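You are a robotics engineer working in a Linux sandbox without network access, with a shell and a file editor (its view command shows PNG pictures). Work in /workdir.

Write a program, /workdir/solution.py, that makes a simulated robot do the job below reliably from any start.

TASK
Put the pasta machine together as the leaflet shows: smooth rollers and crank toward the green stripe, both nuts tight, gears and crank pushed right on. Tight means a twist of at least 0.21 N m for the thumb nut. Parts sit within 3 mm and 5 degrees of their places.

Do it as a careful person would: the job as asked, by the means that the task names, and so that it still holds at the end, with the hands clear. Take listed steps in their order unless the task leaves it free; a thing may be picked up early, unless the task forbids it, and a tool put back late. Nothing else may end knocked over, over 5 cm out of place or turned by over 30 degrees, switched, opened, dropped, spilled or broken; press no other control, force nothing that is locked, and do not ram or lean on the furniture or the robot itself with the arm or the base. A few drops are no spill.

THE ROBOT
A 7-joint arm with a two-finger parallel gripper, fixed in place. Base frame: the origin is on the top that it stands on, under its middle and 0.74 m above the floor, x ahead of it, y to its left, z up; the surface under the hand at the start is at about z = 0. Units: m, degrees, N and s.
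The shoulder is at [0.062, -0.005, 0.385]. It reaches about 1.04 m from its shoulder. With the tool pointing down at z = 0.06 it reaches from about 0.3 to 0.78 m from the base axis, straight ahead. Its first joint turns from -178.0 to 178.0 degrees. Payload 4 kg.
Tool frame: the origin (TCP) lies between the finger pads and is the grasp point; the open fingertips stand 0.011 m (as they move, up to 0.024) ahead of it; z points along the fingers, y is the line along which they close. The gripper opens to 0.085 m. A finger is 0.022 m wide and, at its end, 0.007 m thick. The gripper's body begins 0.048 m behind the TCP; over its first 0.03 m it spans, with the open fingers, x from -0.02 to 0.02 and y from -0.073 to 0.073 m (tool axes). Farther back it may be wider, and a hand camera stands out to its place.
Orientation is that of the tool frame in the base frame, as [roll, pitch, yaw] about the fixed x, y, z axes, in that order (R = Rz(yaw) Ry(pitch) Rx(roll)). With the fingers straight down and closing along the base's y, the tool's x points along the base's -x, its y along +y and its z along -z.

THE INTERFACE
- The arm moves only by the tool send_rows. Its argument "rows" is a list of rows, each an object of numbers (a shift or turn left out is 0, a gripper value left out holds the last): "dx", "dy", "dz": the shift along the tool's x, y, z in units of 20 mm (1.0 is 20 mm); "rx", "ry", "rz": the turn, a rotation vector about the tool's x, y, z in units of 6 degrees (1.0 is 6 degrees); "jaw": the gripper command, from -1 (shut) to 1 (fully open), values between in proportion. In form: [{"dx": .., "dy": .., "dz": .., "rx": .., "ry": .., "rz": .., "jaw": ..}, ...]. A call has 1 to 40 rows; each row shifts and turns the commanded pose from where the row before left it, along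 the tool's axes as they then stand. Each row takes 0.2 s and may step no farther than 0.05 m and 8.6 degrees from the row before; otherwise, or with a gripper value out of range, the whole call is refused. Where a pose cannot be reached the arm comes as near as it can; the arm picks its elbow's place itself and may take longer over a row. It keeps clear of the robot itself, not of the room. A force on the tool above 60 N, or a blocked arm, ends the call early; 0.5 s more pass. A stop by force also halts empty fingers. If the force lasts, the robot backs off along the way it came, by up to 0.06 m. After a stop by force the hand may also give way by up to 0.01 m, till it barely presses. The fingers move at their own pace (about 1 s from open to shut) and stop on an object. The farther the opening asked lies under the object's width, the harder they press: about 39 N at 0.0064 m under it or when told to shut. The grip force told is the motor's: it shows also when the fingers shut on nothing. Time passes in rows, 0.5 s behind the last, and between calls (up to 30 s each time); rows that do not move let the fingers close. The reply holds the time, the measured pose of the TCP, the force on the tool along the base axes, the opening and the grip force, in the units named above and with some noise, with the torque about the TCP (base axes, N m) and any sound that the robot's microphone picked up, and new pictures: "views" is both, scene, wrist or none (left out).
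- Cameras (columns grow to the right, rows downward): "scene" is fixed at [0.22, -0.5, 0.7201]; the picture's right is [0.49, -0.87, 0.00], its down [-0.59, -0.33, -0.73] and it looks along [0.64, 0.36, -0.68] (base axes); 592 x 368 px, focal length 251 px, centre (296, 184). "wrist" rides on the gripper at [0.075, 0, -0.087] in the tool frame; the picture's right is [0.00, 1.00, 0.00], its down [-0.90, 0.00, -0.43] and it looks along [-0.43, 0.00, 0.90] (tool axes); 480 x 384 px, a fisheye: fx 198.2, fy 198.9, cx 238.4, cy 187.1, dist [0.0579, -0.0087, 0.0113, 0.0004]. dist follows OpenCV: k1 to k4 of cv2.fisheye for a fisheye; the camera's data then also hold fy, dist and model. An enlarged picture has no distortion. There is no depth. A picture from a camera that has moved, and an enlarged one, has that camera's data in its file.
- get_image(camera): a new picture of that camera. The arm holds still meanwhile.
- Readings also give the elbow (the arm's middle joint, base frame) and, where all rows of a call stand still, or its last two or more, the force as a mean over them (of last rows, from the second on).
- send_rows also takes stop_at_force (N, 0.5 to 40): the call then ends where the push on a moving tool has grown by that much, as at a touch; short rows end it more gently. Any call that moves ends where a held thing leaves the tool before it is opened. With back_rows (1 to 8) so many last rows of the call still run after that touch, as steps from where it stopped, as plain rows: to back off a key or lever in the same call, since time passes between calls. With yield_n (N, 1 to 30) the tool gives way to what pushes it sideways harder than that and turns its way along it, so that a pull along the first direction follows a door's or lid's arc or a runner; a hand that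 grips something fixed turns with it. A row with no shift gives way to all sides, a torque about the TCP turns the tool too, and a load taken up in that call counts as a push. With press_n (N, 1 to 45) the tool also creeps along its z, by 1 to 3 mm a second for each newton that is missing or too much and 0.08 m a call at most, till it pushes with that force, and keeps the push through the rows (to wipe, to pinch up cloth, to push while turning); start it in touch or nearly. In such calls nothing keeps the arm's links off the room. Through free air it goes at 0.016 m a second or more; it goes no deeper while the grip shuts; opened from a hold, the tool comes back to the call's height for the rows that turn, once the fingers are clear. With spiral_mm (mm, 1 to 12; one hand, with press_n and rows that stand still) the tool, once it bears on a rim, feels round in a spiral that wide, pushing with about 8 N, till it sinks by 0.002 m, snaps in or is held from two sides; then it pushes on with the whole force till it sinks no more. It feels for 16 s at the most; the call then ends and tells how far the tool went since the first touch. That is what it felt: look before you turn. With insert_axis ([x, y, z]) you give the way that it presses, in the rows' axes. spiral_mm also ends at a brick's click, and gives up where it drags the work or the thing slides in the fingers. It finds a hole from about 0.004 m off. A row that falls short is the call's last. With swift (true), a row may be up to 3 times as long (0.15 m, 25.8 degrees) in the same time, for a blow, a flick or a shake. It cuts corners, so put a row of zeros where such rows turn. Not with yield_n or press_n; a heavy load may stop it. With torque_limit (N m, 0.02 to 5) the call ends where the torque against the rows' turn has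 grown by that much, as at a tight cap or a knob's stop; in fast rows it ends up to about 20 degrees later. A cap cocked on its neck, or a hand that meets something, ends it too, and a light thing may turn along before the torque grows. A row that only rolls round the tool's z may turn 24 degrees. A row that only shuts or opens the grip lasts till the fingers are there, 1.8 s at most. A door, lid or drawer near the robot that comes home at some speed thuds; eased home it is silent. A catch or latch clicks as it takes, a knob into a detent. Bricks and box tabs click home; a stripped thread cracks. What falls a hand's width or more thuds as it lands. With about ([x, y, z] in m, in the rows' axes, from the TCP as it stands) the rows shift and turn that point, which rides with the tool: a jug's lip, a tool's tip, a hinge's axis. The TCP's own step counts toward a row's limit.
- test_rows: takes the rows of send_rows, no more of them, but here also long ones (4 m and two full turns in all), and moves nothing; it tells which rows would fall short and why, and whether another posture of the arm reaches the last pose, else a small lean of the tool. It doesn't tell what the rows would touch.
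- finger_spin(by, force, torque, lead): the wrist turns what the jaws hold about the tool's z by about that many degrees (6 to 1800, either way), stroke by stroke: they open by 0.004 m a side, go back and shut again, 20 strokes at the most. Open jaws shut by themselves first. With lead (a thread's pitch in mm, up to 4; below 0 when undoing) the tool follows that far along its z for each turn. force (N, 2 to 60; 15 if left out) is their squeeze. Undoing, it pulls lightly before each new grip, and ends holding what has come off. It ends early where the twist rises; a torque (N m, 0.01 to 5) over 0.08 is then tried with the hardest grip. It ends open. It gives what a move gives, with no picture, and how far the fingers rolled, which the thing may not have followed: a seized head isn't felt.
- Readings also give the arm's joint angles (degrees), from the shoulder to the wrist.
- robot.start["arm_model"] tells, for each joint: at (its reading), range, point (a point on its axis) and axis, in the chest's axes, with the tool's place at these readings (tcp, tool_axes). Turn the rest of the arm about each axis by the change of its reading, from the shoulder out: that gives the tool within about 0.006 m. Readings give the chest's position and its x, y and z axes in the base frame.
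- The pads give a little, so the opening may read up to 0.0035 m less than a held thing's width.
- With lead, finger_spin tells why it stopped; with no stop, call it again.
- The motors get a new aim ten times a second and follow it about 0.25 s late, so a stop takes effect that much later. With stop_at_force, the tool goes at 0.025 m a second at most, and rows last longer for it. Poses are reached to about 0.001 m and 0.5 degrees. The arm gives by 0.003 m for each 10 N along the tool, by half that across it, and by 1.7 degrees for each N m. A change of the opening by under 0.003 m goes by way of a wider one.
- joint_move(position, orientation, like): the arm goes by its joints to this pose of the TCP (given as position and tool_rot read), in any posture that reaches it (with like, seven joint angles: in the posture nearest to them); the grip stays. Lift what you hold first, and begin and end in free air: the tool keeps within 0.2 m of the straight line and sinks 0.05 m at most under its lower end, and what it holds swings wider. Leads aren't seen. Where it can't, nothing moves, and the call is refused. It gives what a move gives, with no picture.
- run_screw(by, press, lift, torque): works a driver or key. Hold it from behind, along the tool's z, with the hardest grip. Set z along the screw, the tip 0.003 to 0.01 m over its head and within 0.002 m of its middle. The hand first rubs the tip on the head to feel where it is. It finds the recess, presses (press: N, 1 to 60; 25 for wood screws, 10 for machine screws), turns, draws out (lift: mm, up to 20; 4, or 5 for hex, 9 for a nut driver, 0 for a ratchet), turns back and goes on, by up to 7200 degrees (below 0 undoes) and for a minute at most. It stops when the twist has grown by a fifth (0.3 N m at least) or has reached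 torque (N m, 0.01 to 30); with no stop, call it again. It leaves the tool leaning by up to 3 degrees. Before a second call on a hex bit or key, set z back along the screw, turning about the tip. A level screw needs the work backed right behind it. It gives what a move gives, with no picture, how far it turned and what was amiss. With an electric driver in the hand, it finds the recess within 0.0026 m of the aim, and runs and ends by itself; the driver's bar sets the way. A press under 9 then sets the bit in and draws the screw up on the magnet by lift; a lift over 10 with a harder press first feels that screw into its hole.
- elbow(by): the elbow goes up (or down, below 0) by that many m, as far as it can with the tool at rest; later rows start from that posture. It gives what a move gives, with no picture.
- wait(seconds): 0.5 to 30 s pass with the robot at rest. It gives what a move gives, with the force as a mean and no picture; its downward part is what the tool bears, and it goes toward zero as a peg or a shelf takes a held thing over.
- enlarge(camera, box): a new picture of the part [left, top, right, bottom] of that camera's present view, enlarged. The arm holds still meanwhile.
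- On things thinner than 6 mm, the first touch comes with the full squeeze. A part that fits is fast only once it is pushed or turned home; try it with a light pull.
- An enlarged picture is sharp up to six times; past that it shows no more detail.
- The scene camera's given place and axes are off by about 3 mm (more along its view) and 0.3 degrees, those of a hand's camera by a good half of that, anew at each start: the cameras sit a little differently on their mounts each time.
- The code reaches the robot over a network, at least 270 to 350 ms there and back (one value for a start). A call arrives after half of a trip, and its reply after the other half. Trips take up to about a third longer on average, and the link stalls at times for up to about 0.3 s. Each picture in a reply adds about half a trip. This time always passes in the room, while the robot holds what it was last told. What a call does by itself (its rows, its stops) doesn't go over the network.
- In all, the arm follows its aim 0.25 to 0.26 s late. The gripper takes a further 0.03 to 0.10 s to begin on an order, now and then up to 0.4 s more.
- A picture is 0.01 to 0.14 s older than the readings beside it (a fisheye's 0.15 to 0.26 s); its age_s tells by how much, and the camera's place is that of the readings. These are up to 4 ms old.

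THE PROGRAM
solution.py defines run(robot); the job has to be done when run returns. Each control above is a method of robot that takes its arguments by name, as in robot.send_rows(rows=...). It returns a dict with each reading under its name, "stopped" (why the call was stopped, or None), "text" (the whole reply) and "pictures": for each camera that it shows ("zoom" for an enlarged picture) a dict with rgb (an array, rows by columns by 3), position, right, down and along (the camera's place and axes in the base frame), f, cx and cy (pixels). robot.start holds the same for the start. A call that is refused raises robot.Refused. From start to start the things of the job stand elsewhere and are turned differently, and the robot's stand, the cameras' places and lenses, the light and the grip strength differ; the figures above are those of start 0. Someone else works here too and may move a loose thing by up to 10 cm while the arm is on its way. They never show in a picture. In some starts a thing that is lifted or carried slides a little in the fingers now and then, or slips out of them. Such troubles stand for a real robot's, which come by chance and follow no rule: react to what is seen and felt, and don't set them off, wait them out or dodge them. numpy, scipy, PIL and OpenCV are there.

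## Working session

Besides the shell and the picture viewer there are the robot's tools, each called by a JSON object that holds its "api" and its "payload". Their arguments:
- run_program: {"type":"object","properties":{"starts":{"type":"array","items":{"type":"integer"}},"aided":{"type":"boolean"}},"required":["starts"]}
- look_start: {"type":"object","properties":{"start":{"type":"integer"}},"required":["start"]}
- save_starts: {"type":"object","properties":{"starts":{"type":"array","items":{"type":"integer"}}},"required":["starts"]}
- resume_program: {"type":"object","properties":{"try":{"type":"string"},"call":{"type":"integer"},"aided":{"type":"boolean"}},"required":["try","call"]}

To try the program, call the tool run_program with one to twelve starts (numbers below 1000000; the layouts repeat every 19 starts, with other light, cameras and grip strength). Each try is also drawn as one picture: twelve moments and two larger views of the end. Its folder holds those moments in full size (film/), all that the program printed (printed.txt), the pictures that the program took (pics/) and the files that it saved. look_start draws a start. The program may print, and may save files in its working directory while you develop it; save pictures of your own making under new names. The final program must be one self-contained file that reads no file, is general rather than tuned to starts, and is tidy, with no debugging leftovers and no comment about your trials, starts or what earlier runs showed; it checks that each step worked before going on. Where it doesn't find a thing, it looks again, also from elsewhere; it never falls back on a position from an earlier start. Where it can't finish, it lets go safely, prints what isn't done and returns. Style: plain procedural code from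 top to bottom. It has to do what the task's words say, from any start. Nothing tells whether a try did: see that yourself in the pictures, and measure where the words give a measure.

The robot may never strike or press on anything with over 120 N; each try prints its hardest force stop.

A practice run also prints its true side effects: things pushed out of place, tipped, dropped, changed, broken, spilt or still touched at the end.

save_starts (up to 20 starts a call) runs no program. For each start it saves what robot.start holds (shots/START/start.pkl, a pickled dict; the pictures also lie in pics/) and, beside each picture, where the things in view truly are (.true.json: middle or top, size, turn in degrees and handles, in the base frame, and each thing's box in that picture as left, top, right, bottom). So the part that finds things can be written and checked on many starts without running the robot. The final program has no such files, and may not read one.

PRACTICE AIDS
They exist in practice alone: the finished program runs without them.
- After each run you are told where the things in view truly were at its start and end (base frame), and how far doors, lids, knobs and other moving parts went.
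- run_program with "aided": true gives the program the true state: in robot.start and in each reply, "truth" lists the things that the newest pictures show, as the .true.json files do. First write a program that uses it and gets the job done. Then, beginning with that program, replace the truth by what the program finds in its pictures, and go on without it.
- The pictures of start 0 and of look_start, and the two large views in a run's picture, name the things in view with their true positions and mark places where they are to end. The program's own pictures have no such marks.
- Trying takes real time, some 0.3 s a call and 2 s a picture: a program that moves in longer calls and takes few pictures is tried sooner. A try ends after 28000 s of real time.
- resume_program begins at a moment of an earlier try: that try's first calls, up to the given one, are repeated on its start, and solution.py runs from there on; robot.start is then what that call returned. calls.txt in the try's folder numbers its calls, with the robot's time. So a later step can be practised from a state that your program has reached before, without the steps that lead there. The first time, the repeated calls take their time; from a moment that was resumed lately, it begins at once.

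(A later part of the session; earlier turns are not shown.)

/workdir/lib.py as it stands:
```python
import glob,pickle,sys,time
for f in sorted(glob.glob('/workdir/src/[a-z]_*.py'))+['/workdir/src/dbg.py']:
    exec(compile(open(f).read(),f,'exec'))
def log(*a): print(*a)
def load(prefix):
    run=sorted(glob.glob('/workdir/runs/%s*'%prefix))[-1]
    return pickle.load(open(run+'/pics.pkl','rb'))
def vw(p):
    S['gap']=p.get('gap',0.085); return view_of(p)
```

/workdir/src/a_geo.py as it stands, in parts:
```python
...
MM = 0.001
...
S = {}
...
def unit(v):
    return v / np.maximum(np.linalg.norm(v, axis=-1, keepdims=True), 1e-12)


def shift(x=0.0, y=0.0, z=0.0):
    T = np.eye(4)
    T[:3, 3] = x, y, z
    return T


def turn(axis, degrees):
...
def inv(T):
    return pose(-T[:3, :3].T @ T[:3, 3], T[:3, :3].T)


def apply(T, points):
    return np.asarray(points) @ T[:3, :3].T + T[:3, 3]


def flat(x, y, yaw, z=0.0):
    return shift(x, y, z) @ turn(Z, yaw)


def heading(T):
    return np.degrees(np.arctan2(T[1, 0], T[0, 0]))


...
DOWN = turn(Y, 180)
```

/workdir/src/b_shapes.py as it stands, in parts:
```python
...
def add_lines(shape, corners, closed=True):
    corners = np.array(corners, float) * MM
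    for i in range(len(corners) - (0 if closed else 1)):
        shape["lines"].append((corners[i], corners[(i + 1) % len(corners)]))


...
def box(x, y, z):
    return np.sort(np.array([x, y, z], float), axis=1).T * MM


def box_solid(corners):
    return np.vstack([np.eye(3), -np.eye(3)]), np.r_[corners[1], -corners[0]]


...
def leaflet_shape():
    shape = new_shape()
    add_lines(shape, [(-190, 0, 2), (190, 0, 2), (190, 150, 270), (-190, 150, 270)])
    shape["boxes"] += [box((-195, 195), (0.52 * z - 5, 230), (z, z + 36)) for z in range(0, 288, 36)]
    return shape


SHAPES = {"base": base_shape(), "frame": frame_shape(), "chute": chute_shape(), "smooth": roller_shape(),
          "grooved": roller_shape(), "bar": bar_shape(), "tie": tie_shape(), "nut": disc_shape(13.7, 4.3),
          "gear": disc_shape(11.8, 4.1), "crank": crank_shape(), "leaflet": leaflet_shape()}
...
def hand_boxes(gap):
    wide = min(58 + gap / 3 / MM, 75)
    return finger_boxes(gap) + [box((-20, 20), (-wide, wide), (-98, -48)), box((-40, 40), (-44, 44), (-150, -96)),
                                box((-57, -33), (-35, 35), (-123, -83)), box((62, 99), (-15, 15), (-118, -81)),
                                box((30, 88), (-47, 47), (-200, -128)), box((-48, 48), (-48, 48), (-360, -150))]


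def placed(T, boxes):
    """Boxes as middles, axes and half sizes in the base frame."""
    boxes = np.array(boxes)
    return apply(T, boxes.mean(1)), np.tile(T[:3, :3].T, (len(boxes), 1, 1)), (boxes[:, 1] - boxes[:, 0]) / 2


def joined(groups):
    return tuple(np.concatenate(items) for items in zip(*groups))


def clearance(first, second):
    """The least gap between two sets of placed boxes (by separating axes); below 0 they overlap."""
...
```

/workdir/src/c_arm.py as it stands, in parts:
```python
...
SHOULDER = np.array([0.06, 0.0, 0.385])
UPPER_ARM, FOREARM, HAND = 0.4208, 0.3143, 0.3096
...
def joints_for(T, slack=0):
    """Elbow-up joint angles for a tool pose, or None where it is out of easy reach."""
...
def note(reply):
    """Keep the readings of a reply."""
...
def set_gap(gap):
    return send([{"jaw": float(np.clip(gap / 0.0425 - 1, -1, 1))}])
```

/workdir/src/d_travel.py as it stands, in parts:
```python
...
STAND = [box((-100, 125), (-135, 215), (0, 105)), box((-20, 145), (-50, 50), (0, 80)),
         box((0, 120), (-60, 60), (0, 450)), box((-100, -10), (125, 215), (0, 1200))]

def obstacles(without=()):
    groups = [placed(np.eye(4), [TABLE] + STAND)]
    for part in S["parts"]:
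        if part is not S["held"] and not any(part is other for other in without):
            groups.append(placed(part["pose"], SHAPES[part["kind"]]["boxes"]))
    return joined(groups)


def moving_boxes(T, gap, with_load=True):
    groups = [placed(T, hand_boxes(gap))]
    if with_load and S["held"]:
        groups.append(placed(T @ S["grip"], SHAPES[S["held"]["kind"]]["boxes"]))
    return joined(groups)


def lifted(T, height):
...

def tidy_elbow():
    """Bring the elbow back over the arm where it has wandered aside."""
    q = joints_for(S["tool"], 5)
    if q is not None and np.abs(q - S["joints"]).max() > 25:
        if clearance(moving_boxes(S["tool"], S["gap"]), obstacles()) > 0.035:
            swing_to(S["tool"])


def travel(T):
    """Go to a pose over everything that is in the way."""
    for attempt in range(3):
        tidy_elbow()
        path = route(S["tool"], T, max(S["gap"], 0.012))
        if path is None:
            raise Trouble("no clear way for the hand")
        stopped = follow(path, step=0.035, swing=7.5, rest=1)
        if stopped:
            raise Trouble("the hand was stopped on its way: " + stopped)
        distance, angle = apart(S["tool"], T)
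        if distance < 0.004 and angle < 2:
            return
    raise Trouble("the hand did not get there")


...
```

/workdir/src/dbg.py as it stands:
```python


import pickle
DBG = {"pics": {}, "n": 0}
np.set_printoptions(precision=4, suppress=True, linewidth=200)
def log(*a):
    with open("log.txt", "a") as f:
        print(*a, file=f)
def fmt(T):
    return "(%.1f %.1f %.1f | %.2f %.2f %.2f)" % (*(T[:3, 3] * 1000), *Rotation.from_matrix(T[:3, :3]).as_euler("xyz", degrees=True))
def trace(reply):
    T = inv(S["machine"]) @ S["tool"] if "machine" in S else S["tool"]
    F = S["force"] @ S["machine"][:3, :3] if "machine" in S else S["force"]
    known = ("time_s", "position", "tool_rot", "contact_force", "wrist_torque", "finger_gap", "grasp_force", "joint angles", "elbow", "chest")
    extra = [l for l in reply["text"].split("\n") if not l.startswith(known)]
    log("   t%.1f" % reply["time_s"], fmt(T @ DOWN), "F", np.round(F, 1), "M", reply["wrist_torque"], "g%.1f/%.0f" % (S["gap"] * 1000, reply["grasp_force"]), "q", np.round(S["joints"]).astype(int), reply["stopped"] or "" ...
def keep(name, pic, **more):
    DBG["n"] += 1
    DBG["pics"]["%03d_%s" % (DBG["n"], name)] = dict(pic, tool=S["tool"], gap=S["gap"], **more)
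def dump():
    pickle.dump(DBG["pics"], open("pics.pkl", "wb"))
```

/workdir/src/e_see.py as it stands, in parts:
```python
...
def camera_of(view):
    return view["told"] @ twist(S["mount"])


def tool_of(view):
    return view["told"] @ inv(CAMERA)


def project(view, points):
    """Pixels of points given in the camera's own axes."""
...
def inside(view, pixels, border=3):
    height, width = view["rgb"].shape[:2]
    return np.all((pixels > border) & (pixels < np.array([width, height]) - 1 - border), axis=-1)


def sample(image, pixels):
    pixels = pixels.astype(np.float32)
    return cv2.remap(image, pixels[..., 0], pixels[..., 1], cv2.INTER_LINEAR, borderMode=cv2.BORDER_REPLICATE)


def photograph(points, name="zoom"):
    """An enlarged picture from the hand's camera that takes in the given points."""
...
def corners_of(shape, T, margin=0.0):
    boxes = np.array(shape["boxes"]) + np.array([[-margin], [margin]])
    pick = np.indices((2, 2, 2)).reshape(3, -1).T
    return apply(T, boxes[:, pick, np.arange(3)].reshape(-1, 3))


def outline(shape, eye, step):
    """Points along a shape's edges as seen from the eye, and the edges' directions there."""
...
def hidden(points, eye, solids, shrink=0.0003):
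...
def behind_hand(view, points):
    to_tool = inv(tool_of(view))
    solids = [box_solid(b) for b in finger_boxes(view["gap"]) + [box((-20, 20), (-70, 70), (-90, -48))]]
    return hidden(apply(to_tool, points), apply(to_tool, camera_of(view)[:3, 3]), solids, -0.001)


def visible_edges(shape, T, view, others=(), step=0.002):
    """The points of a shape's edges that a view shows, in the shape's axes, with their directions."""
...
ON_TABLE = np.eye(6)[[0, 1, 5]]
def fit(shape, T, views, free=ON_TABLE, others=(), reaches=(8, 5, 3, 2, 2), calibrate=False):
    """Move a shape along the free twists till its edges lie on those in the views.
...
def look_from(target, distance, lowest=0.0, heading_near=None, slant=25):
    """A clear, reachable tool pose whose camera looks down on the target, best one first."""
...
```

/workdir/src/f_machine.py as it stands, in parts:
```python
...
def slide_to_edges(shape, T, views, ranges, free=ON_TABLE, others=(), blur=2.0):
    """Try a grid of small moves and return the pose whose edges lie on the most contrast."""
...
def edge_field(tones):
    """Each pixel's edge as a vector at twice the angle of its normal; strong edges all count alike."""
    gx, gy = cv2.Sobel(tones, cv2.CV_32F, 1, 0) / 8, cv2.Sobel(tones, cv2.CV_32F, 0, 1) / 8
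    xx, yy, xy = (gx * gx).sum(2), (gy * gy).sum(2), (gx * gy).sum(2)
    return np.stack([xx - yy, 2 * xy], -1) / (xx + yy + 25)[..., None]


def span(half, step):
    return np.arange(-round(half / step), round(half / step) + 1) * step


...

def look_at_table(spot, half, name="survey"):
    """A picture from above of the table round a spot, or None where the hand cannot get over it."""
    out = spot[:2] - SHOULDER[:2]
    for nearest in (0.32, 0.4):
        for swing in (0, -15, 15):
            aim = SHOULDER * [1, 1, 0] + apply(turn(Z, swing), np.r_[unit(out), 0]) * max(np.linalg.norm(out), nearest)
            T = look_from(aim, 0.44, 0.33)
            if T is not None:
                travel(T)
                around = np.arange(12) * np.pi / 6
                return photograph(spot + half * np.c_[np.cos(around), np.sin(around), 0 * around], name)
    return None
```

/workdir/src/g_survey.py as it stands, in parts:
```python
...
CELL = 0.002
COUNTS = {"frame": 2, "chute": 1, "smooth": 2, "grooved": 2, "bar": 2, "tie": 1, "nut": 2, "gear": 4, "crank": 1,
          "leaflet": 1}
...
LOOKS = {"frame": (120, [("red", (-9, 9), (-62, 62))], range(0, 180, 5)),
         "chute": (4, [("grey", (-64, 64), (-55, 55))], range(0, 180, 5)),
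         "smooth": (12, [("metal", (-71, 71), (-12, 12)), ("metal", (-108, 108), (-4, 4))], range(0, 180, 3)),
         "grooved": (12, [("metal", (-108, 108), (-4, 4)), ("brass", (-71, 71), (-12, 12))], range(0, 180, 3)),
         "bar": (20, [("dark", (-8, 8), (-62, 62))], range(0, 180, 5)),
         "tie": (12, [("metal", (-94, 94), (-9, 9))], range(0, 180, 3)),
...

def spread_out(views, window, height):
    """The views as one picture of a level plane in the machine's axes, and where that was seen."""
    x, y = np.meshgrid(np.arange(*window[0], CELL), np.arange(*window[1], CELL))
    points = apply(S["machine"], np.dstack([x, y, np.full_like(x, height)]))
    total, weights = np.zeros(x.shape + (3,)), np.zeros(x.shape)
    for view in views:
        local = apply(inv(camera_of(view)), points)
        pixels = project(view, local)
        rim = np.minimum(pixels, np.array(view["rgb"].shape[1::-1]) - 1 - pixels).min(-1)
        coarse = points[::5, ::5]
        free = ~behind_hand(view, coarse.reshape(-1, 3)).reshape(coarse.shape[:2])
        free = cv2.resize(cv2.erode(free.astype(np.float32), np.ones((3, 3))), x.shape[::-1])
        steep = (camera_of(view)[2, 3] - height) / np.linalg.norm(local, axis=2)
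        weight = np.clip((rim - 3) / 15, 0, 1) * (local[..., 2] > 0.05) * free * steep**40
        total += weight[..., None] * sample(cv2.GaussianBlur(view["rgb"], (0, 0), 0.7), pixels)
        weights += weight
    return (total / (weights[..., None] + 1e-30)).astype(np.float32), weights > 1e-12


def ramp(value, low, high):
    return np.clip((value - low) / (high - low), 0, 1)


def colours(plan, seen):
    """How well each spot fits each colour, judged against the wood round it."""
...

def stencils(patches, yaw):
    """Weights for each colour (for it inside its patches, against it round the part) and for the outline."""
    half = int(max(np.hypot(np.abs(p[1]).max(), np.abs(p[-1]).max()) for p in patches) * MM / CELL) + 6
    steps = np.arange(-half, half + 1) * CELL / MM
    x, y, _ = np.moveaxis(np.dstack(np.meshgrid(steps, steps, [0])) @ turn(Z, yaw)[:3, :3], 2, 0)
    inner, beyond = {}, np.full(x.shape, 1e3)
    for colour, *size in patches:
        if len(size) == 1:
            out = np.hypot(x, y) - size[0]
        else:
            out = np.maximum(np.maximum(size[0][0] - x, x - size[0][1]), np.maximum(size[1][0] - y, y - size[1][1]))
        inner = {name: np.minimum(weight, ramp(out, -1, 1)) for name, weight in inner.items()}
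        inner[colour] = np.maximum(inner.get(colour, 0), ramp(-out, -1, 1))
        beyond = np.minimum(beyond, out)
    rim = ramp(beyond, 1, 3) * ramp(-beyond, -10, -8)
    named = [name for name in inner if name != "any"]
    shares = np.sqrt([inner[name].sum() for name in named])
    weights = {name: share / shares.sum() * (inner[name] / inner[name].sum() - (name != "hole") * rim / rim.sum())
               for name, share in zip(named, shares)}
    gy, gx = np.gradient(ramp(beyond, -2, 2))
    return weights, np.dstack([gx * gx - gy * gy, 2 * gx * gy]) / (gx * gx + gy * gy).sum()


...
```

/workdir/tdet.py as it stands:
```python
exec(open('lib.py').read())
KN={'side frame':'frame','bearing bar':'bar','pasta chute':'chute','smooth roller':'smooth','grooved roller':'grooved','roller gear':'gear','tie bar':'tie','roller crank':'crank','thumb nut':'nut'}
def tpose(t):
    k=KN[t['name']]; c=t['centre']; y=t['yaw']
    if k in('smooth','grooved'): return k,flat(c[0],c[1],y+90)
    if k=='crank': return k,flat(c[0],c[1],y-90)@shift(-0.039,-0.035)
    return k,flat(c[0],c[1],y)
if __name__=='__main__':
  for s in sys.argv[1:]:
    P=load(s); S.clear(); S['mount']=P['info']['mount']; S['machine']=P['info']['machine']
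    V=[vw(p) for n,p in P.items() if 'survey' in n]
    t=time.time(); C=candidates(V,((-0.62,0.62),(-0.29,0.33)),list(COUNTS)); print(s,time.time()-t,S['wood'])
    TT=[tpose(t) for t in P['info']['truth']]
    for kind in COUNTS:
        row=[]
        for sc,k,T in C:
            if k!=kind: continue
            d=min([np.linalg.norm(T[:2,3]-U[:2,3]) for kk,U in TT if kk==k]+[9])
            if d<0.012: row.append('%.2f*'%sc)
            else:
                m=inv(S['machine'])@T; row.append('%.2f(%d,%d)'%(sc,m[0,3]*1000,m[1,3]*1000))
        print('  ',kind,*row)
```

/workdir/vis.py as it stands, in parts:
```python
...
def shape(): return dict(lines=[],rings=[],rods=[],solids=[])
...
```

```bash
cd /workdir && python3 - <<'E'
s=open('src/g_survey.py').read()
a=s.index("def stencils")
s=s[:a]+'''def layers_of(views, window):
    """For each level, the colours and the edges in a window of the table."""
    layers = {"corner": np.array(window)[:, 0]}
    for level in (4, 12, 20, 120):
        plan, seen = spread_out(views, window, level * MM)
        edges = edge_field(np.sqrt(plan + 4) * 10) * cv2.erode(seen * 1.0, np.ones((5, 5)))[..., None]
        layers[level] = dict(colours(plan, seen), straight=edges[..., 0], slanted=edges[..., 1], seen=seen)
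    layers[120]["red"] *= layers[12]["red"]
    return layers


def stencils(patches, yaw, cell):
    """Weights for each colour (for it inside its patches, against it round the part) and for the outline."""
    half = int((max(np.hypot(np.abs(p[1]).max(), np.abs(p[-1]).max()) for p in patches) + 12) / cell)
    steps = np.arange(-half, half + 1) * cell
    x, y, _ = np.moveaxis(np.dstack(np.meshgrid(steps, steps, [0])) @ turn(Z, yaw)[:3, :3], 2, 0)
    inner, beyond = {}, np.full(x.shape, 1e3)
    for colour, *size in patches:
        if len(size) == 1:
            out = np.hypot(x, y) - size[0]
        else:
            out = np.maximum(np.maximum(size[0][0] - x, x - size[0][1]), np.maximum(size[1][0] - y, y - size[1][1]))
        inner = {name: np.minimum(weight, ramp(out, -1, 1)) for name, weight in inner.items()}
        inner[colour] = np.maximum(inner.get(colour, 0), ramp(-out, -1, 1))
        beyond = np.minimum(beyond, out)
    rim = ramp(beyond, 1, 3) * ramp(-beyond, -11, -9)
    named = [name for name in inner if name != "any"]
    shares = np.sqrt([inner[name].sum() for name in named])
    tints = {name: share / shares.sum() * (inner[name] / inner[name].sum() - (name != "hole") * rim / rim.sum())
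             for name, share in zip(named, shares)}
    gy, gx = np.gradient(ramp(beyond, -cell / 2, cell / 2))
    length = (gx * gx + gy * gy).sum()
    return tints, {"straight": (gx * gx - gy * gy) / length, "slanted": 2 * gx * gy / length}


def likeness(layers, kind, yaws):
    """For each spot of the window, how much it looks like the kind at its best yaw; that yaw; the spots' spacing."""
    level, patches, every_yaw = LOOKS[kind]
    coarse = len(every_yaw) > 1
    images = {name: (cv2.pyrDown(image) if coarse else cv2.GaussianBlur(image, (0, 0), 0.6))
              for name, image in ((name, image.astype(np.float32)) for name, image in layers[level].items())}
    best, best_yaw = np.zeros(images["seen"].shape), np.zeros(images["seen"].shape)
    for yaw in yaws:
        tint, edge = (sum(cv2.filter2D(images[name], -1, weights.astype(np.float32), borderType=cv2.BORDER_CONSTANT)
                          for name, weights in group.items())
                      for group in stencils(patches, yaw, CELL / MM * (1 + coarse)))
        score = np.sqrt(np.clip(tint, 0, 1) * np.clip(edge + 0.15, 0, 1))
        best_yaw[score > best] = yaw
        best = np.maximum(best, score)
    return best, best_yaw, CELL * (1 + coarse)


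def candidates(layers, kind):
    """The likeliest places of a kind in the window, as (score, kind, pose)."""
    best, best_yaw, cell = likeness(layers, kind, LOOKS[kind][2])
    found = []
    while best.max() > 0.3 and len(found) < 60:
        row, column = np.unravel_index(best.argmax(), best.shape)
        T = flat(*(layers["corner"] + cell * np.array([column, row])), best_yaw[row, column])
        found.append((best[row, column], kind, S["machine"] @ T))
        cv2.circle(best, (int(column), int(row)), int(0.02 / cell), 0, -1)
    return found


def footprint(kind, T):
    """A part's boxes, made low and a little slimmer, to tell whether two things would be in one place."""
    boxes = np.array(SHAPES[kind]["boxes"])
    boxes[:, :, 2] = 0, 0.02
    return placed(T, boxes)


def choose(found, wanted, present):
    """The best of the candidates that are wanted and lie where nothing else does."""
    taken = [placed(np.eye(4), STAND[1:2] + [box((-100, 105), (-115, 200), (0, 105))])]
    taken += [footprint(part["kind"], part["pose"]) for part in present]
    chosen = []
    for score, kind, T in sorted(found, key=lambda item: (item[1] != "leaflet", -item[0])):
        if sum(part["kind"] == kind for part in chosen) < wanted.get(kind, 0):
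            if clearance(footprint(kind, T), joined(taken)) > -0.003:
                chosen.append({"kind": kind, "pose": T, "score": score})
                taken.append(footprint(kind, T))
    return chosen
'''
open('src/g_survey.py','w').write(s)
s=open('src/b_shapes.py').read()
s=s.replace('''    add_lines(shape, [(-190, 0, 2), (190, 0, 2), (190, 150, 270), (-190, 150, 270)])
    shape["boxes"] += [box((-195, 195),''','''    add_lines(shape, [(-210, 60, 110), (-210, 0, 2), (210, 0, 2), (210, 60, 110)], False)
    shape["boxes"] += [box((-213, 213),''')
open('src/b_shapes.py','w').write(s)
s=open('tdet.py').read()
a=s.index("    t=time.time(); C=")
s=s[:a]+'''    t=time.time(); L=layers_of(V,((-0.62,0.62),(-0.29,0.33))); C=sum([candidates(L,k) for k in COUNTS],[])
    base=[{'kind':'base','pose':S['machine']}]
    ch=choose(C,COUNTS,base); more=choose(C,{k:1 for k in COUNTS},base+ch)
    print(s,'%.1f s'%(time.time()-t))
    TT=[tpose(t) for t in P['info']['truth']]
    for kind in COUNTS:
        row=[]
        for p in ch+more:
            k,T,sc=p['kind'],p['pose'],p['score']
            if k!=kind: continue
            d,U=min([(np.linalg.norm(T[:2,3]-U[:2,3]),U) for kk,U in TT if kk==k]+[(9,None)],key=lambda x:x[0])
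            if d<0.02: row.append('%.2f[%.0f,%.0f]'%(sc,d*1000,0 if k in('nut','gear') else (heading(T)-heading(U)+90)%180-90))
            else:
                m=inv(S['machine'])@T; row.append('%.2f(%d,%d)'%(sc,m[0,3]*1000,m[1,3]*1000))
        print(' |',kind,*row,end='')
    print()
'''
open('tdet.py','w').write(s)
E
python3 tdet.py 008_start0 008_start13 008_start17 008_start3 008_start5 008_start10
```

```text
008_start0 10.6 s
 | frame 0.65[0,-3] 0.45[7,3] | chute 0.55[4,3] | smooth 0.81[3,0] 0.79[3,-1] 0.40(604,-182) | grooved 0.75[4,-1] 0.74[3,-1] | bar 0.69[1,-1] 0.53[3,0] | tie 0.80[0,-1] | nut 0.85(26,-120) 0.76[1,0] | gear 0.85[0,0] 0.83[2,0] 0.82[2,0] 0.82[1,0] | crank 0.68[2,-2] 0.38(508,-262) | leaflet 0.46(-80,162)
008_start13 9.1 s
 | frame 0.62[2,-2] 0.48[4,3] | chute 0.59[2,2] | smooth 0.79[2,1] 0.76[3,-1] 0.36(603,-185) | grooved 0.74[0,1] 0.71[2,0] | bar 0.70[3,2] 0.69[1,-1] 0.37(575,-29) | tie 0.80[1,-1] | nut 0.80(149,-193) 0.79[2,0] | gear 0.86[0,0] 0.85[0,0] 0.85[1,0] 0.83[1,0] 0.30(509,-267) | crank 0.55[2,1] 0.40(323,5) | leaflet 0.46(-24,209)
008_start17 9.4 s
 | frame 0.64[1,1] 0.63[4,-1] | chute 0.80[0,-2] | smooth 0.75[3,-1] 0.74[1,2] 0.40(604,-114) | grooved 0.73[2,1] 0.73[0,2] | bar 0.58[0,2] 0.57[1,2] | tie 0.80[1,-1] | nut 0.82[0,0] 0.78(138,-116) | gear 0.86[1,0] 0.85[1,0] 0.84[2,0] 0.84[1,0] 0.38(-174,19) | crank 0.76[1,-1] 0.38(452,-262) | leaflet 0.48(44,210)
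008_start3 8.7 s
 | frame 0.65[5,-2] 0.62[3,3] | chute 0.77[2,-3] | smooth 0.82[0,0] 0.80[1,-2] | grooved 0.76[2,0] 0.74[1,1] | bar 0.65[3,2] 0.54[2,-2] | tie 0.78[3,1] | nut 0.88(198,-84) 0.80[1,0] | gear 0.84[1,0] 0.82[2,0] 0.82[1,0] 0.81[1,0] | crank 0.72[2,-3] | leaflet 0.46(8,214)
008_start5 9.4 s
 | frame 0.65[2,3] 0.57[4,0] | chute 0.66[4,-2] | smooth 0.80[2,1] 0.80[3,1] 0.40(603,-182) | grooved 0.76[1,-1] 0.73[2,-1] | bar 0.74[1,1] 0.68[3,0] | tie 0.82[1,0] | nut 0.83[0,0] 0.73(153,-37) | gear 0.86[1,0] 0.85[1,0] 0.85[1,0] 0.84[2,0] | crank 0.71[3,-3] 0.37(455,-261) | leaflet 0.50(91,221)
008_start10 8.6 s
 | frame 0.60[4,3] 0.57[5,-1] | chute 0.46(-275,170) | smooth 0.78[2,0] 0.77[1,1] 0.40(603,74) | grooved 0.77[1,0] 0.76[0,0] | bar 0.59[2,1] 0.51[1,0] | tie 0.81[2,-1] | nut 0.88(144,-85) 0.85[1,0] | gear 0.87[1,0] 0.87[1,0] 0.86[1,0] 0.83[2,0] | crank 0.64[3,1] | leaflet 0.49(68,198) 0.32(603,-290)
```

```bash
cd /workdir && python3 - <<'E'
exec(open('lib.py').read())
print({tuple(np.round(pickle.load(open('shots/%d/start.pkl'%i,'rb'))['chest position'],3)) for i in range(19)})
rows=[]
for z in (0.1,0.0):
  out=[]
  for s in (0,10,13):
    P=load('008_start%d'%s); S['mount']=P['info']['mount']; S['machine']=np.eye(4)
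    V=[vw(p) for n,p in P.items() if 'survey' in n]
    im,seen=spread_out(V,((-0.15,0.3),(-0.2,0.26)),z)
    im=cv2.resize(np.clip(im[::-1,:,::-1]*2,0,255).astype(np.uint8),None,fx=2,fy=2)
    for k in range(0,460,50):
        cv2.line(im,(k,0),(k,600),(0,255,0) if k==150 else (90,90,0),1); cv2.line(im,(0,k+10),(500,k+10),(0,255,0) if k==250 else (90,90,0),1)
    out.append(im)
  rows.append(np.hstack(out))
cv2.imwrite('tmp/a.png',np.vstack(rows))
E
```

```text
{(np.float64(-0.0), np.float64(-0.0), np.float64(0.385))}
```

View /workdir/tmp/a.png

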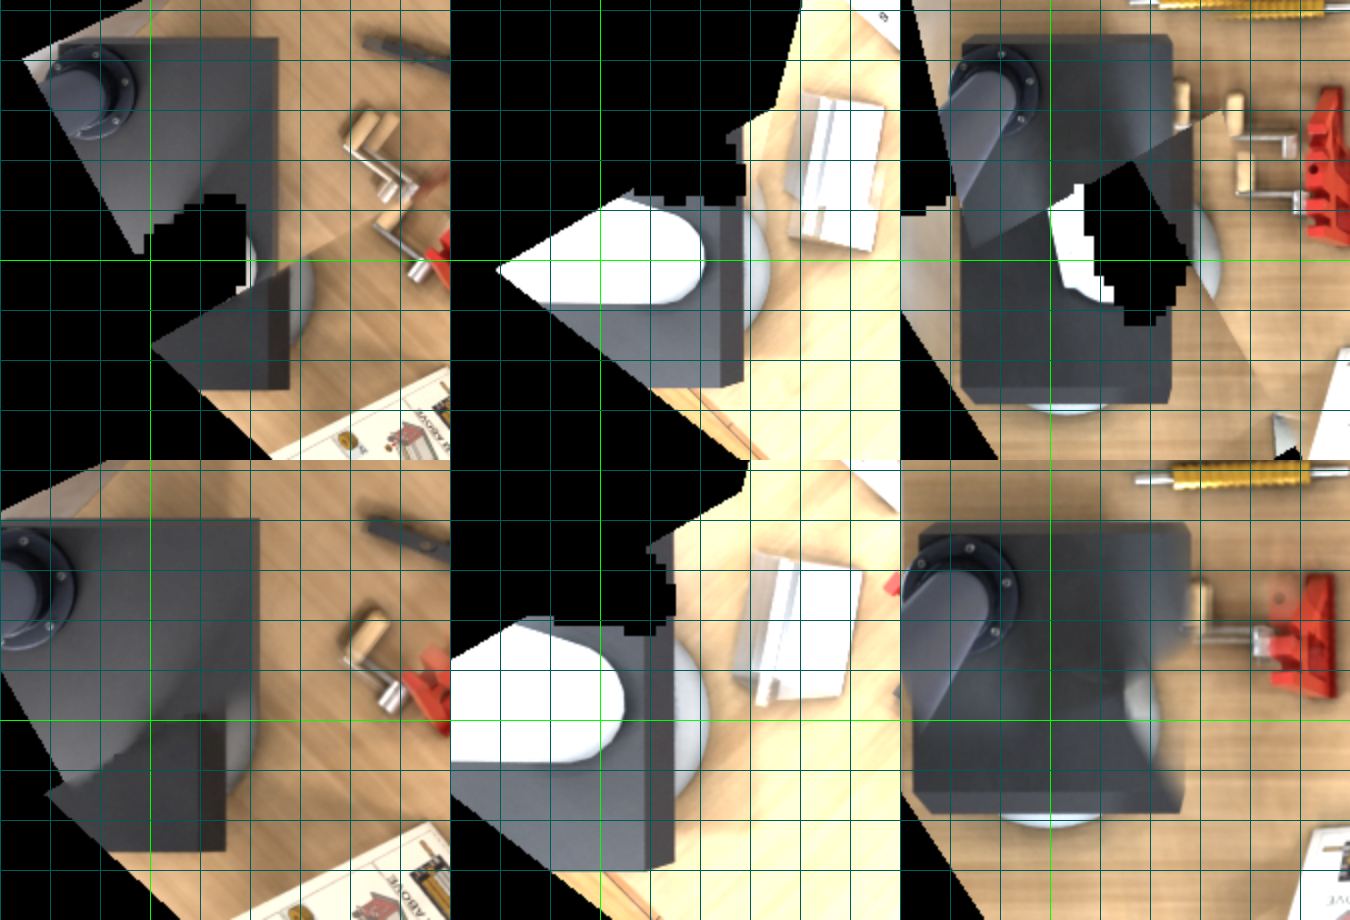

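```bash
cd /workdir
python3 - <<'E'
s=open('src/d_travel.py').read()
a=s.index("STAND = "); b=s.index("def obstacles")
s=s[:a]+'''STAND = [box((-92, 122), (-132, 227), (0, 102)), box((8, 112), (-52, 52), (0, 450)), box((-100, -10), (125, 215), (0, 1200))]


'''+s[b:]
s=s.replace('''    groups = [placed(T, hand_boxes(gap))]
    if with_load''','''    groups = [placed(T, hand_boxes(gap))]
    q = joints_for(T, 30)
    if q is not None:
        elbow = shift(*SHOULDER) @ turn(Z, q[0]) @ turn(Y, q[1]) @ shift(z=UPPER_ARM) @ turn(Y, q[3])
        groups.append(placed(elbow, [box((-48, 48), (-60, 60), (0, 314))]))
    if with_load''')
a=s.index("def tidy_elbow"); b=s.index("def travel")
s=s[:a]+'''def tidy_elbow():
    """Bring the elbow back up over the arm where it has wandered aside."""
    q = joints_for(S["tool"], 5)
    if q is not None and np.abs(q - S["joints"]).max() > 20:
        note(S["robot"].elbow(by=0.3))


'''+s[b:]
open('src/d_travel.py','w').write(s)

s=open('src/g_survey.py').read()
a=s.index("def spread_out"); b=s.index("def ramp")
s=s[:a]+'''def open_sight(view):
    """Where a view is not taken up by the hand, the robot's stand or the machine."""
    camera = camera_of(view)
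    columns, rows = np.meshgrid(np.arange(0, view["rgb"].shape[1], 4) + 1.5, np.arange(0, view["rgb"].shape[0], 4) + 1.5)
    rays = np.dstack([(np.dstack([columns, rows]) - view["middle"]) / view["f"], np.ones_like(rows)]).reshape(-1, 3)
    far = apply(camera, 1.5 * unit(rays))
    blocked = behind_hand(view, far) | hidden(far, camera[:3, 3], [box_solid(b) for b in STAND], -0.002)
    for part in S["parts"]:
        if part["fitted"]:
            back = inv(part["pose"])
            blocked |= hidden(apply(back, far), apply(back, camera[:3, 3]), SHAPES[part["kind"]]["solids"], -0.003)
    return cv2.resize(1 - blocked.reshape(rows.shape).astype(np.float32), view["rgb"].shape[1::-1]) > 0.99


def spread_out(views, sights, window, height):
    """The views as one picture of a level plane in the machine's axes, and where that was seen."""
    x, y = np.meshgrid(np.arange(*window[0], CELL), np.arange(*window[1], CELL))
    points = apply(S["machine"], np.dstack([x, y, np.full_like(x, height)]))
    total, weights = np.zeros(x.shape + (3,)), np.zeros(x.shape)
    for view, sight in zip(views, sights):
        local = apply(inv(camera_of(view)), points)
        pixels = project(view, local)
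        rim = cv2.distanceTransform(np.pad(sight[1:-1, 1:-1], 1).astype(np.uint8), cv2.DIST_L2, 3)
        steep = (camera_of(view)[2, 3] - height) / np.linalg.norm(local, axis=2)
        weight = np.clip(sample(rim, pixels) / 15, 0, 1) ** 2 * (local[..., 2] > 0.05) * steep**40
        total += weight[..., None] * sample(cv2.GaussianBlur(view["rgb"], (0, 0), 0.7), pixels)
        weights += weight
    return (total / (weights[..., None] + 1e-30)).astype(np.float32), weights > 1e-14


'''+s[b:]
s=s.replace('''    for level in (4, 12, 20, 120):
        plan, seen = spread_out(views, window, level * MM)''','''    sights = [open_sight(view) for view in views]
    for level in (4, 12, 20, 120):
        plan, seen = spread_out(views, sights, window, level * MM)''')
a=s.index("def footprint")
s=s[:a]+'''def footprint(kind, T):
    """A part's boxes pressed flat on the table, to tell whether two things would be in one place."""
    boxes = np.array(SHAPES[kind]["boxes"][:1 if kind == "leaflet" else None])
    boxes[:, :, 2] = 0, 0.02
    return placed(T, boxes)


def choose(found, wanted, present):
    """The best of the candidates that are wanted and lie where nothing else does."""
    taken = [footprint(part["kind"], part["pose"]) for part in present]
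    chosen = []
    for score, kind, T in sorted(found, key=lambda item: (item[1] != "leaflet", -item[0])):
        if sum(part["kind"] == kind for part in chosen) < wanted.get(kind, 0):
            if clearance(footprint(kind, T), joined(taken)) > -0.004:
                chosen.append({"kind": kind, "pose": T, "score": score, "fitted": False})
                taken.append(footprint(kind, T))
    return chosen


def middle_of(part):
    corners = corners_of(SHAPES[part["kind"]], part["pose"])
    return (corners.min(0) + corners.max(0)) / 2


def others_than(part):
    near = [other for other in S["parts"] if np.linalg.norm(other["pose"][:2, 3] - part["pose"][:2, 3]) < 0.25]
    return [other for other in near if other is not part and other is not S["held"]]


def refine(part, views, rough=True):
    """Fit a part on the table to the views; returns the share of its edges that they show."""
    shape, others = SHAPES[part["kind"]], others_than(part)
    free = ON_TABLE[:2] if part["kind"] in ("nut", "gear") else ON_TABLE
    starts = [part["pose"]] + [part["pose"] @ turn(Z, 90)] * (rough and part["kind"] == "chute")
    if rough and len(free) == 3:
        reach = 0.012 if part["kind"] in ("chute", "leaflet") else 0.006
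        starts = [slide_to_edges(shape, T, views, (span(reach, 0.002), span(reach, 0.002), span(0.06, 0.015)), free, others, 1.5)
                  for T in starts]
    fits = [fit(shape, T, views, free, others, (4, 3, 2, 2) if rough else (8, 5, 3, 2, 2)) for T in starts]
    part["pose"], share = max(fits, key=lambda result: result[1])
    return share


def views_of(part, views):
    """The two views that look most steeply down on a part."""
    middle = middle_of(part)
    showing = [view for view in views if inside(view, project(view, apply(inv(camera_of(view)), middle)), 10)]
    return sorted(showing, key=lambda view: unit(middle - camera_of(view)[:3, 3])[2])[:2]


def look_at_table(spot, half, name="survey"):
    """A picture from above of the table round a spot, or None where the hand cannot get over it."""
    out = spot[:2] - SHOULDER[:2]
    for nearest in (0.32, 0.4):
        for swing in (0, -15, 15):
            aim = SHOULDER * [1, 1, 0] + apply(turn(Z, swing), np.r_[unit(out), 0]) * max(np.linalg.norm(out), nearest)
            T = look_from(aim, 0.44, 0.33)
            if T is not None:
                travel(T)
                around = np.arange(12) * np.pi / 6
                return photograph(spot + half * np.c_[np.cos(around), np.sin(around), 0 * around], name)
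    return None


def take_stock(views):
    """Replace the list of loose things by what the views show."""
    fitted = [part for part in S["parts"] if part["fitted"]]
    wanted = {kind: count - sum(part["kind"] == kind for part in fitted) for kind, count in COUNTS.items()}
    layers = layers_of(views, ((-0.62, 0.62), (-0.3, 0.34)))
    loose = choose([item for kind in wanted if wanted[kind] for item in candidates(layers, kind)], wanted, fitted)
    S["parts"] = fitted + loose
    for part in loose:
        part["share"] = refine(part, views_of(part, views))


def survey(offset=0.0):
    """Look over the whole table and list what lies on it."""
    set_gap(0.085)
    spots = [(x, -0.15) for x in (-0.39, -0.13, 0.13, 0.39)] + [(x, 0.13) for x in (0.39, 0.13, -0.13, -0.39)]
    views = [look_at_table(apply(S["machine"], (x + offset, y + offset / 2, 0)), 0.2) for x, y in spots]
    take_stock([view for view in views if view is not None])
'''
open('src/g_survey.py','w').write(s)
s=open('src/f_machine.py').read()
s=s[:s.index("\n\ndef look_at_table")]
open('src/f_machine.py','w').write(s)
s=open('tdet.py').read()
a=s.index("    t=time.time(); L=")
s=s[:a]+'''    S['parts']=[{'kind':'base','pose':S['machine'],'fitted':True}]; S['held']=None
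    t=time.time(); take_stock(V)
    print(s,'%.1f s'%(time.time()-t))
    TT=[tpose(t) for t in P['info']['truth']]
    for kind in COUNTS:
        row=[]
        for p in S['parts'][1:]:
            k,T,sc=p['kind'],p['pose'],p['score']
            if k!=kind: continue
            d,U=min([(np.linalg.norm(T[:2,3]-U[:2,3]),U) for kk,U in TT if kk==k]+[(9,None)],key=lambda x:x[0])
            if d<0.02: row.append('%.2f/%.2f[%.1f,%.1f]'%(sc,p['share'],d*1000,0 if k in('nut','gear') else (heading(T)-heading(U)+90)%180-90))
            else:
                m=inv(S['machine'])@T; row.append('%.2f/%.2f(%d,%d,%d)'%(sc,p['share'],m[0,3]*1000,m[1,3]*1000,heading(m)))
        print(' |',kind,*row,end='')
    print()
'''
open('tdet.py','w').write(s)
E
python3 tdet.py 008_start0 008_start13 008_start17 008_start3 008_start5 008_start10
```

```text
008_start0 16.6 s
 | frame 0.65/0.79[2.4,0.0] 0.45/0.75[0.3,-0.9] | chute 0.55/0.79[0.9,0.2] | smooth 0.80/0.58[0.6,0.0] 0.79/0.61[0.3,0.2] | grooved 0.76/0.74[2.5,-0.3] 0.76/0.77[1.6,0.2] | bar 0.66/0.71[2.6,-0.5] 0.54/0.62[1.6,-0.9] | tie 0.75/0.79[2.2,-0.4] | nut 0.85/0.81(27,-120,0) 0.76/0.87[3.0,0.0] | gear 0.85/0.67[0.6,0.0] 0.83/0.77[1.6,0.0] 0.82/0.76[1.8,0.0] 0.82/0.91[0.9,0.0] | crank 0.67/0.71[3.2,0.0] | leaflet 0.45/0.99(-75,162,-6)
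008_start13 11.1 s
 | frame 0.62/0.93[1.0,-0.1] 0.48/0.80[0.1,-0.3] | chute 0.59/0.78[0.9,0.1] | smooth 0.78/0.61[1.1,0.3] 0.73/0.74[0.7,0.6] | grooved 0.74/0.68[0.3,0.1] 0.73/0.70[0.7,-0.1] | bar 0.73/0.84[0.8,0.3] 0.69/0.78[1.3,-0.3] | tie 0.79/0.93[1.2,0.3] | nut 0.80/0.90(150,-193,0) 0.79/0.91[0.8,0.0] | gear 0.86/0.72[0.2,0.0] 0.85/0.98[0.6,0.0] 0.85/0.90[0.9,0.0] 0.83/0.90[1.0,0.0] | crank 0.63/0.74[0.8,0.6] | leaflet 0.45/0.00(-35,195,0)
008_start17 11.6 s
 | frame 0.63/0.87[0.8,-0.4] 0.63/0.93[1.1,0.3] | chute 0.80/0.89[1.7,-0.3] | smooth 0.77/0.57[4.1,-2.0] 0.72/0.48[0.1,0.8] | grooved 0.73/0.69[0.8,0.3] 0.71/0.66[1.1,0.6] | bar 0.56/0.81[0.4,0.5] 0.56/0.70[1.2,-0.2] | tie 0.80/1.00[0.7,-0.4] | nut 0.82/0.97[0.7,0.0] 0.78/0.97(138,-116,0) | gear 0.86/0.91[1.2,0.0] 0.85/0.90[0.5,0.0] 0.84/0.85[0.8,0.0] 0.84/0.92[1.1,0.0] | crank 0.77/0.72[0.8,-0.2] | leaflet 0.50/0.00(32,200,-3)
008_start3 10.3 s
 | frame 0.66/0.85[1.7,0.4] 0.62/0.83[1.1,0.1] | chute 0.76/0.81[1.4,-0.4] | smooth 0.79/0.55[1.8,1.2] 0.77/0.64[1.2,-0.3] | grooved 0.78/0.74[1.4,-0.0] 0.75/0.72[0.9,-0.1] | bar 0.68/0.95[1.4,-0.1] 0.54/0.81[1.3,-0.2] | tie 0.80/1.00[1.0,-0.3] | nut 0.88/0.96(198,-83,0) 0.80/1.00[0.9,0.0] | gear 0.84/0.81[1.0,0.0] 0.82/0.92[1.7,0.0] 0.82/0.79[1.7,0.0] 0.81/0.89[1.8,0.0] | crank 0.71/0.78[0.1,0.5] | leaflet 0.46/0.00(-7,199,-1)
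008_start5 11.8 s
 | frame 0.64/0.88[0.6,0.0] 0.57/0.89[0.2,-0.0] | chute 0.66/0.87[0.2,-0.5] | smooth 0.78/0.51[1.1,0.4] 0.77/0.60[1.7,0.5] | grooved 0.74/0.62[0.3,0.3] 0.71/0.57[1.2,1.0] | bar 0.75/0.90[0.3,0.2] 0.69/0.64[0.2,0.3] | tie 0.78/1.00[0.5,0.5] | nut 0.83/0.88[1.1,0.0] 0.73/0.99(153,-36,0) | gear 0.86/0.90[0.9,0.0] 0.85/0.93[0.5,0.0] 0.85/0.82[0.5,0.0] 0.84/0.84[0.5,0.0] | crank 0.70/0.64[0.3,0.2] | leaflet 0.50/0.00(79,207,-3)
008_start10 11.5 s
 | frame 0.61/0.94[1.3,0.4] 0.58/0.96[1.1,-0.1] | chute 0.67/0.85[1.4,-0.1] | smooth 0.80/0.61[2.0,1.7] 0.79/0.68[0.6,0.1] | grooved 0.79/0.74[1.9,-0.4] 0.76/0.87[1.6,-0.4] | bar 0.60/0.92[1.7,-0.1] 0.52/0.79[1.3,-0.2] | tie 0.79/0.98[1.2,-0.4] | nut 0.88/0.96(145,-85,0) 0.85/0.79[2.1,0.0] | gear 0.87/0.82[1.0,0.0] 0.87/0.87[0.8,0.0] 0.86/0.88[1.6,0.0] 0.83/0.87[2.0,0.0] | crank 0.68/0.86[2.3,0.1] | leaflet 0.50/0.00(56,188,-3)
```

```bash
cd /workdir && python3 - <<'E'
s=open('src/g_survey.py').read()
s=s.replace('''    for part in loose:
        part["share"] = refine(part, views_of(part, views))''','''    for part in loose:
        if part["kind"] != "leaflet":
            refine(part, views_of(part, views))''')
s=s.replace('reach = 0.012 if part["kind"] in ("chute", "leaflet") else 0.006','reach = 0.012 if part["kind"] == "chute" else 0.006')
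open('src/g_survey.py','w').write(s)
E
cat > tcal.py <<'E'
exec(open('tdet.py').read().split("if __name__")[0])
for s in sys.argv[1:]:
    P=load(s); S.clear(); S['mount']=P['info']['mount']; M=S['machine']=P['info']['machine']
    S['parts']=[]; S['held']=None
    print(s,S['mount'][:3]*1000,np.degrees(S['mount'][3:]))
    for n,p in P.items():
        if n.endswith('_cal'):
            T,sh=fit(SHAPES['base'],M,[vw(p)],np.eye(6)[[0,1,2,5]]); print('   base',n,fmt(inv(M)@T),'%.2f'%sh)
    TT=[tpose(t) for t in P['info']['truth']]
    for n,p in P.items():
        if 'survey' not in n: continue
        v=vw(p); row=[]
        for k,U in TT:
            if k not in('gear','nut','tie'): continue
            if not inside(v,project(v,apply(inv(camera_of(v)),U[:3,3])),30): continue
            T,sh=fit(SHAPES[k],U,[v],ON_TABLE if k=='tie' else ON_TABLE[:2],reaches=(5,3,2,2))
            if sh>0.6: row.append((T[:3,3]-U[:3,3])*1000)
        if row: print('   ',n,len(row),'base err',np.mean(row,0)[:2].round(1),'sd',np.std(row,0)[:2].round(1),'tool err',(np.mean(row,0)@tool_of(v)[:3,:3])[:2].round(1),'tool',fmt(tool_of(v)@DOWN))
E
python3 tcal.py 008_start0 008_start3 008_start10 008_start13
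```

```text
008_start0 [-0.6985 -0.5206 -5.1498] [-0.2411 -0.0489  0.0147]
   base 003_cal (-0.0 0.1 0.3 | 0.00 0.00 -0.03) 0.72
   base 006_cal (-0.5 -0.3 -0.8 | 0.00 0.00 0.02) 0.66
   base 009_cal (0.8 0.8 4.9 | 0.00 0.00 -0.46) 0.65
   base 012_cal (0.4 -0.2 0.4 | 0.00 0.00 -0.10) 0.50
    015_survey 1 base err [ 1.7 -0.1] sd [0. 0.] tool err [ 1.2 -1.1] tool (771.3 -202.6 339.0 | -5.76 11.01 134.50)
    016_survey 6 base err [ 0.9 -0.6] sd [0.9 0.9] tool err [1.1 0.1] tool (603.4 -40.6 353.2 | -0.05 0.08 149.90)
    017_survey 2 base err [ 2.7 -1.5] sd [0.  0.4] tool err [3.  0.8] tool (409.1 124.2 352.8 | -0.06 0.05 164.95)
    021_survey 2 base err [2.2 0.3] sd [0.2 0.8] tool err [ 0.2 -2.2] tool (451.1 -205.7 353.0 | -0.22 0.02 104.90)
008_start3 [ 0.6783 -1.497   1.0632] [-0.      0.0284  0.0488]
   base 003_cal (-0.1 0.1 0.2 | 0.00 0.00 0.01) 0.85
   base 006_cal (-0.4 -0.0 0.2 | 0.00 0.00 0.04) 0.87
   base 009_cal (0.1 0.0 -1.3 | 0.00 0.00 0.04) 0.74
   base 012_cal (1.5 0.1 -3.0 | 0.00 0.00 0.12) 0.69
    015_survey 1 base err [0.5 0.7] sd [0. 0.] tool err [ 0.8 -0.4] tool (809.4 -285.3 331.1 | 18.14 16.22 -147.35)
    016_survey 5 base err [-0.8  1. ] sd [0.4 0.3] tool err [ 0.1 -1.2] tool (684.7 -132.6 352.6 | 0.11 0.10 -135.19)
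    017_survey 5 base err [-0.5  1.1] sd [0.8 0.7] tool err [ 0.7 -1. ] tool (517.9 38.5 352.8 | -0.02 0.29 -120.01)
    018_survey 1 base err [-0.3  1.6] sd [0. 0.] tool err [ 1.6 -0.3] tool (370.4 213.3 353.7 | -0.08 0.20 -90.26)
008_start10 [ 0.2296 -2.1119 -1.1488] [-0.2164 -0.0309  0.0067]
   base 003_cal (0.2 0.1 -0.5 | 0.00 0.00 -0.05) 0.84
   base 006_cal (-0.1 0.2 -0.9 | 0.00 0.00 -0.03) 0.81
   base 009_cal (0.1 -0.0 -0.1 | 0.00 0.00 0.05) 0.90
   base 012_cal (-0.5 0.2 -0.9 | 0.00 0.00 0.04) 0.75
    015_survey 1 base err [-0.6 -0.5] sd [0. 0.] tool err [ 0.7 -0.3] tool (443.1 -195.4 354.9 | -0.28 -0.04 15.14)
    016_survey 5 base err [0.  0.4] sd [0.3 0.3] tool err [-0.3  0.3] tool (605.6 21.3 351.0 | 0.10 0.11 44.76)
    017_survey 5 base err [-0.8  1.1] sd [0.3 0.5] tool err [-1.3 -0.3] tool (684.6 205.8 354.7 | 0.20 0.04 135.25)
    021_survey 1 base err [-1.6  1.8] sd [0. 0.] tool err [-2.  -1.3] tool (282.9 186.7 350.9 | -0.20 0.28 165.07)
008_start13 [-1.5374  1.0922 -3.7927] [-0.1046  0.207   0.0068]
   base 003_cal (0.4 0.1 -3.3 | 0.00 0.00 0.08) 0.73
   base 006_cal (0.2 -0.1 -0.8 | 0.00 0.00 0.04) 0.84
   base 009_cal (-0.7 -0.1 0.4 | 0.00 0.00 0.17) 0.90
   base 012_cal (-0.5 0.2 1.6 | 0.00 0.00 0.20) 0.84
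    016_survey 5 base err [-0.3  0.3] sd [0.4 0.4] tool err [-0.3 -0.3] tool (504.9 265.0 353.7 | -0.24 0.17 179.66)
    017_survey 3 base err [0.6 0.9] sd [1.1 0.3] tool err [ 0.8 -0.7] tool (249.1 244.4 350.9 | 0.34 0.30 -164.75)
    021_survey 1 base err [-0.3  0.7] sd [0. 0.] tool err [ 0.1 -0.8] tool (516.1 -50.9 352.2 | -0.13 0.22 -149.91)
```

```bash
cd /workdir && cat >> lib.py <<'E'
def overlay(v,items,sc=2,gain=1.3,crop=None):
    im=cv2.resize(np.clip(v['rgb'][:,:,::-1]*gain,0,255).astype(np.uint8),None,fx=sc,fy=sc,interpolation=cv2.INTER_CUBIC)
    for k,T in items:
        pts,d=visible_edges(SHAPES[k],T,v,step=0.003)
        for u in project(v,apply(inv(camera_of(v))@T,pts)):
            cv2.circle(im,(int(round((u[0]+.5)*sc-.5)),int(round((u[1]+.5)*sc-.5))),1,(0,255,0),-1)
    return im
def sheet(ims,cols):
    ims=list(ims); h=max(i.shape[0] for i in ims); w=max(i.shape[1] for i in ims)
    ims=[np.pad(i,((0,h-i.shape[0]),(0,w-i.shape[1]),(0,0))) for i in ims]
    while len(ims)%cols: ims.append(np.zeros_like(ims[0]))
    cv2.imwrite('/workdir/tmp/a.png',np.vstack([np.hstack(ims[j:j+cols]) for j in range(0,len(ims),cols)]))
E
python3 - <<'E'
exec(open('lib.py').read())
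P=load('008_start0'); S['mount']=P['info']['mount']; M=P['info']['machine']
sheet([overlay(vw(P[n]),[('base',M)],1.5,1.6) for n in ('009_cal','012_cal','010_caltip','011_caltip')],2)
E
```

```text
(no output)
```

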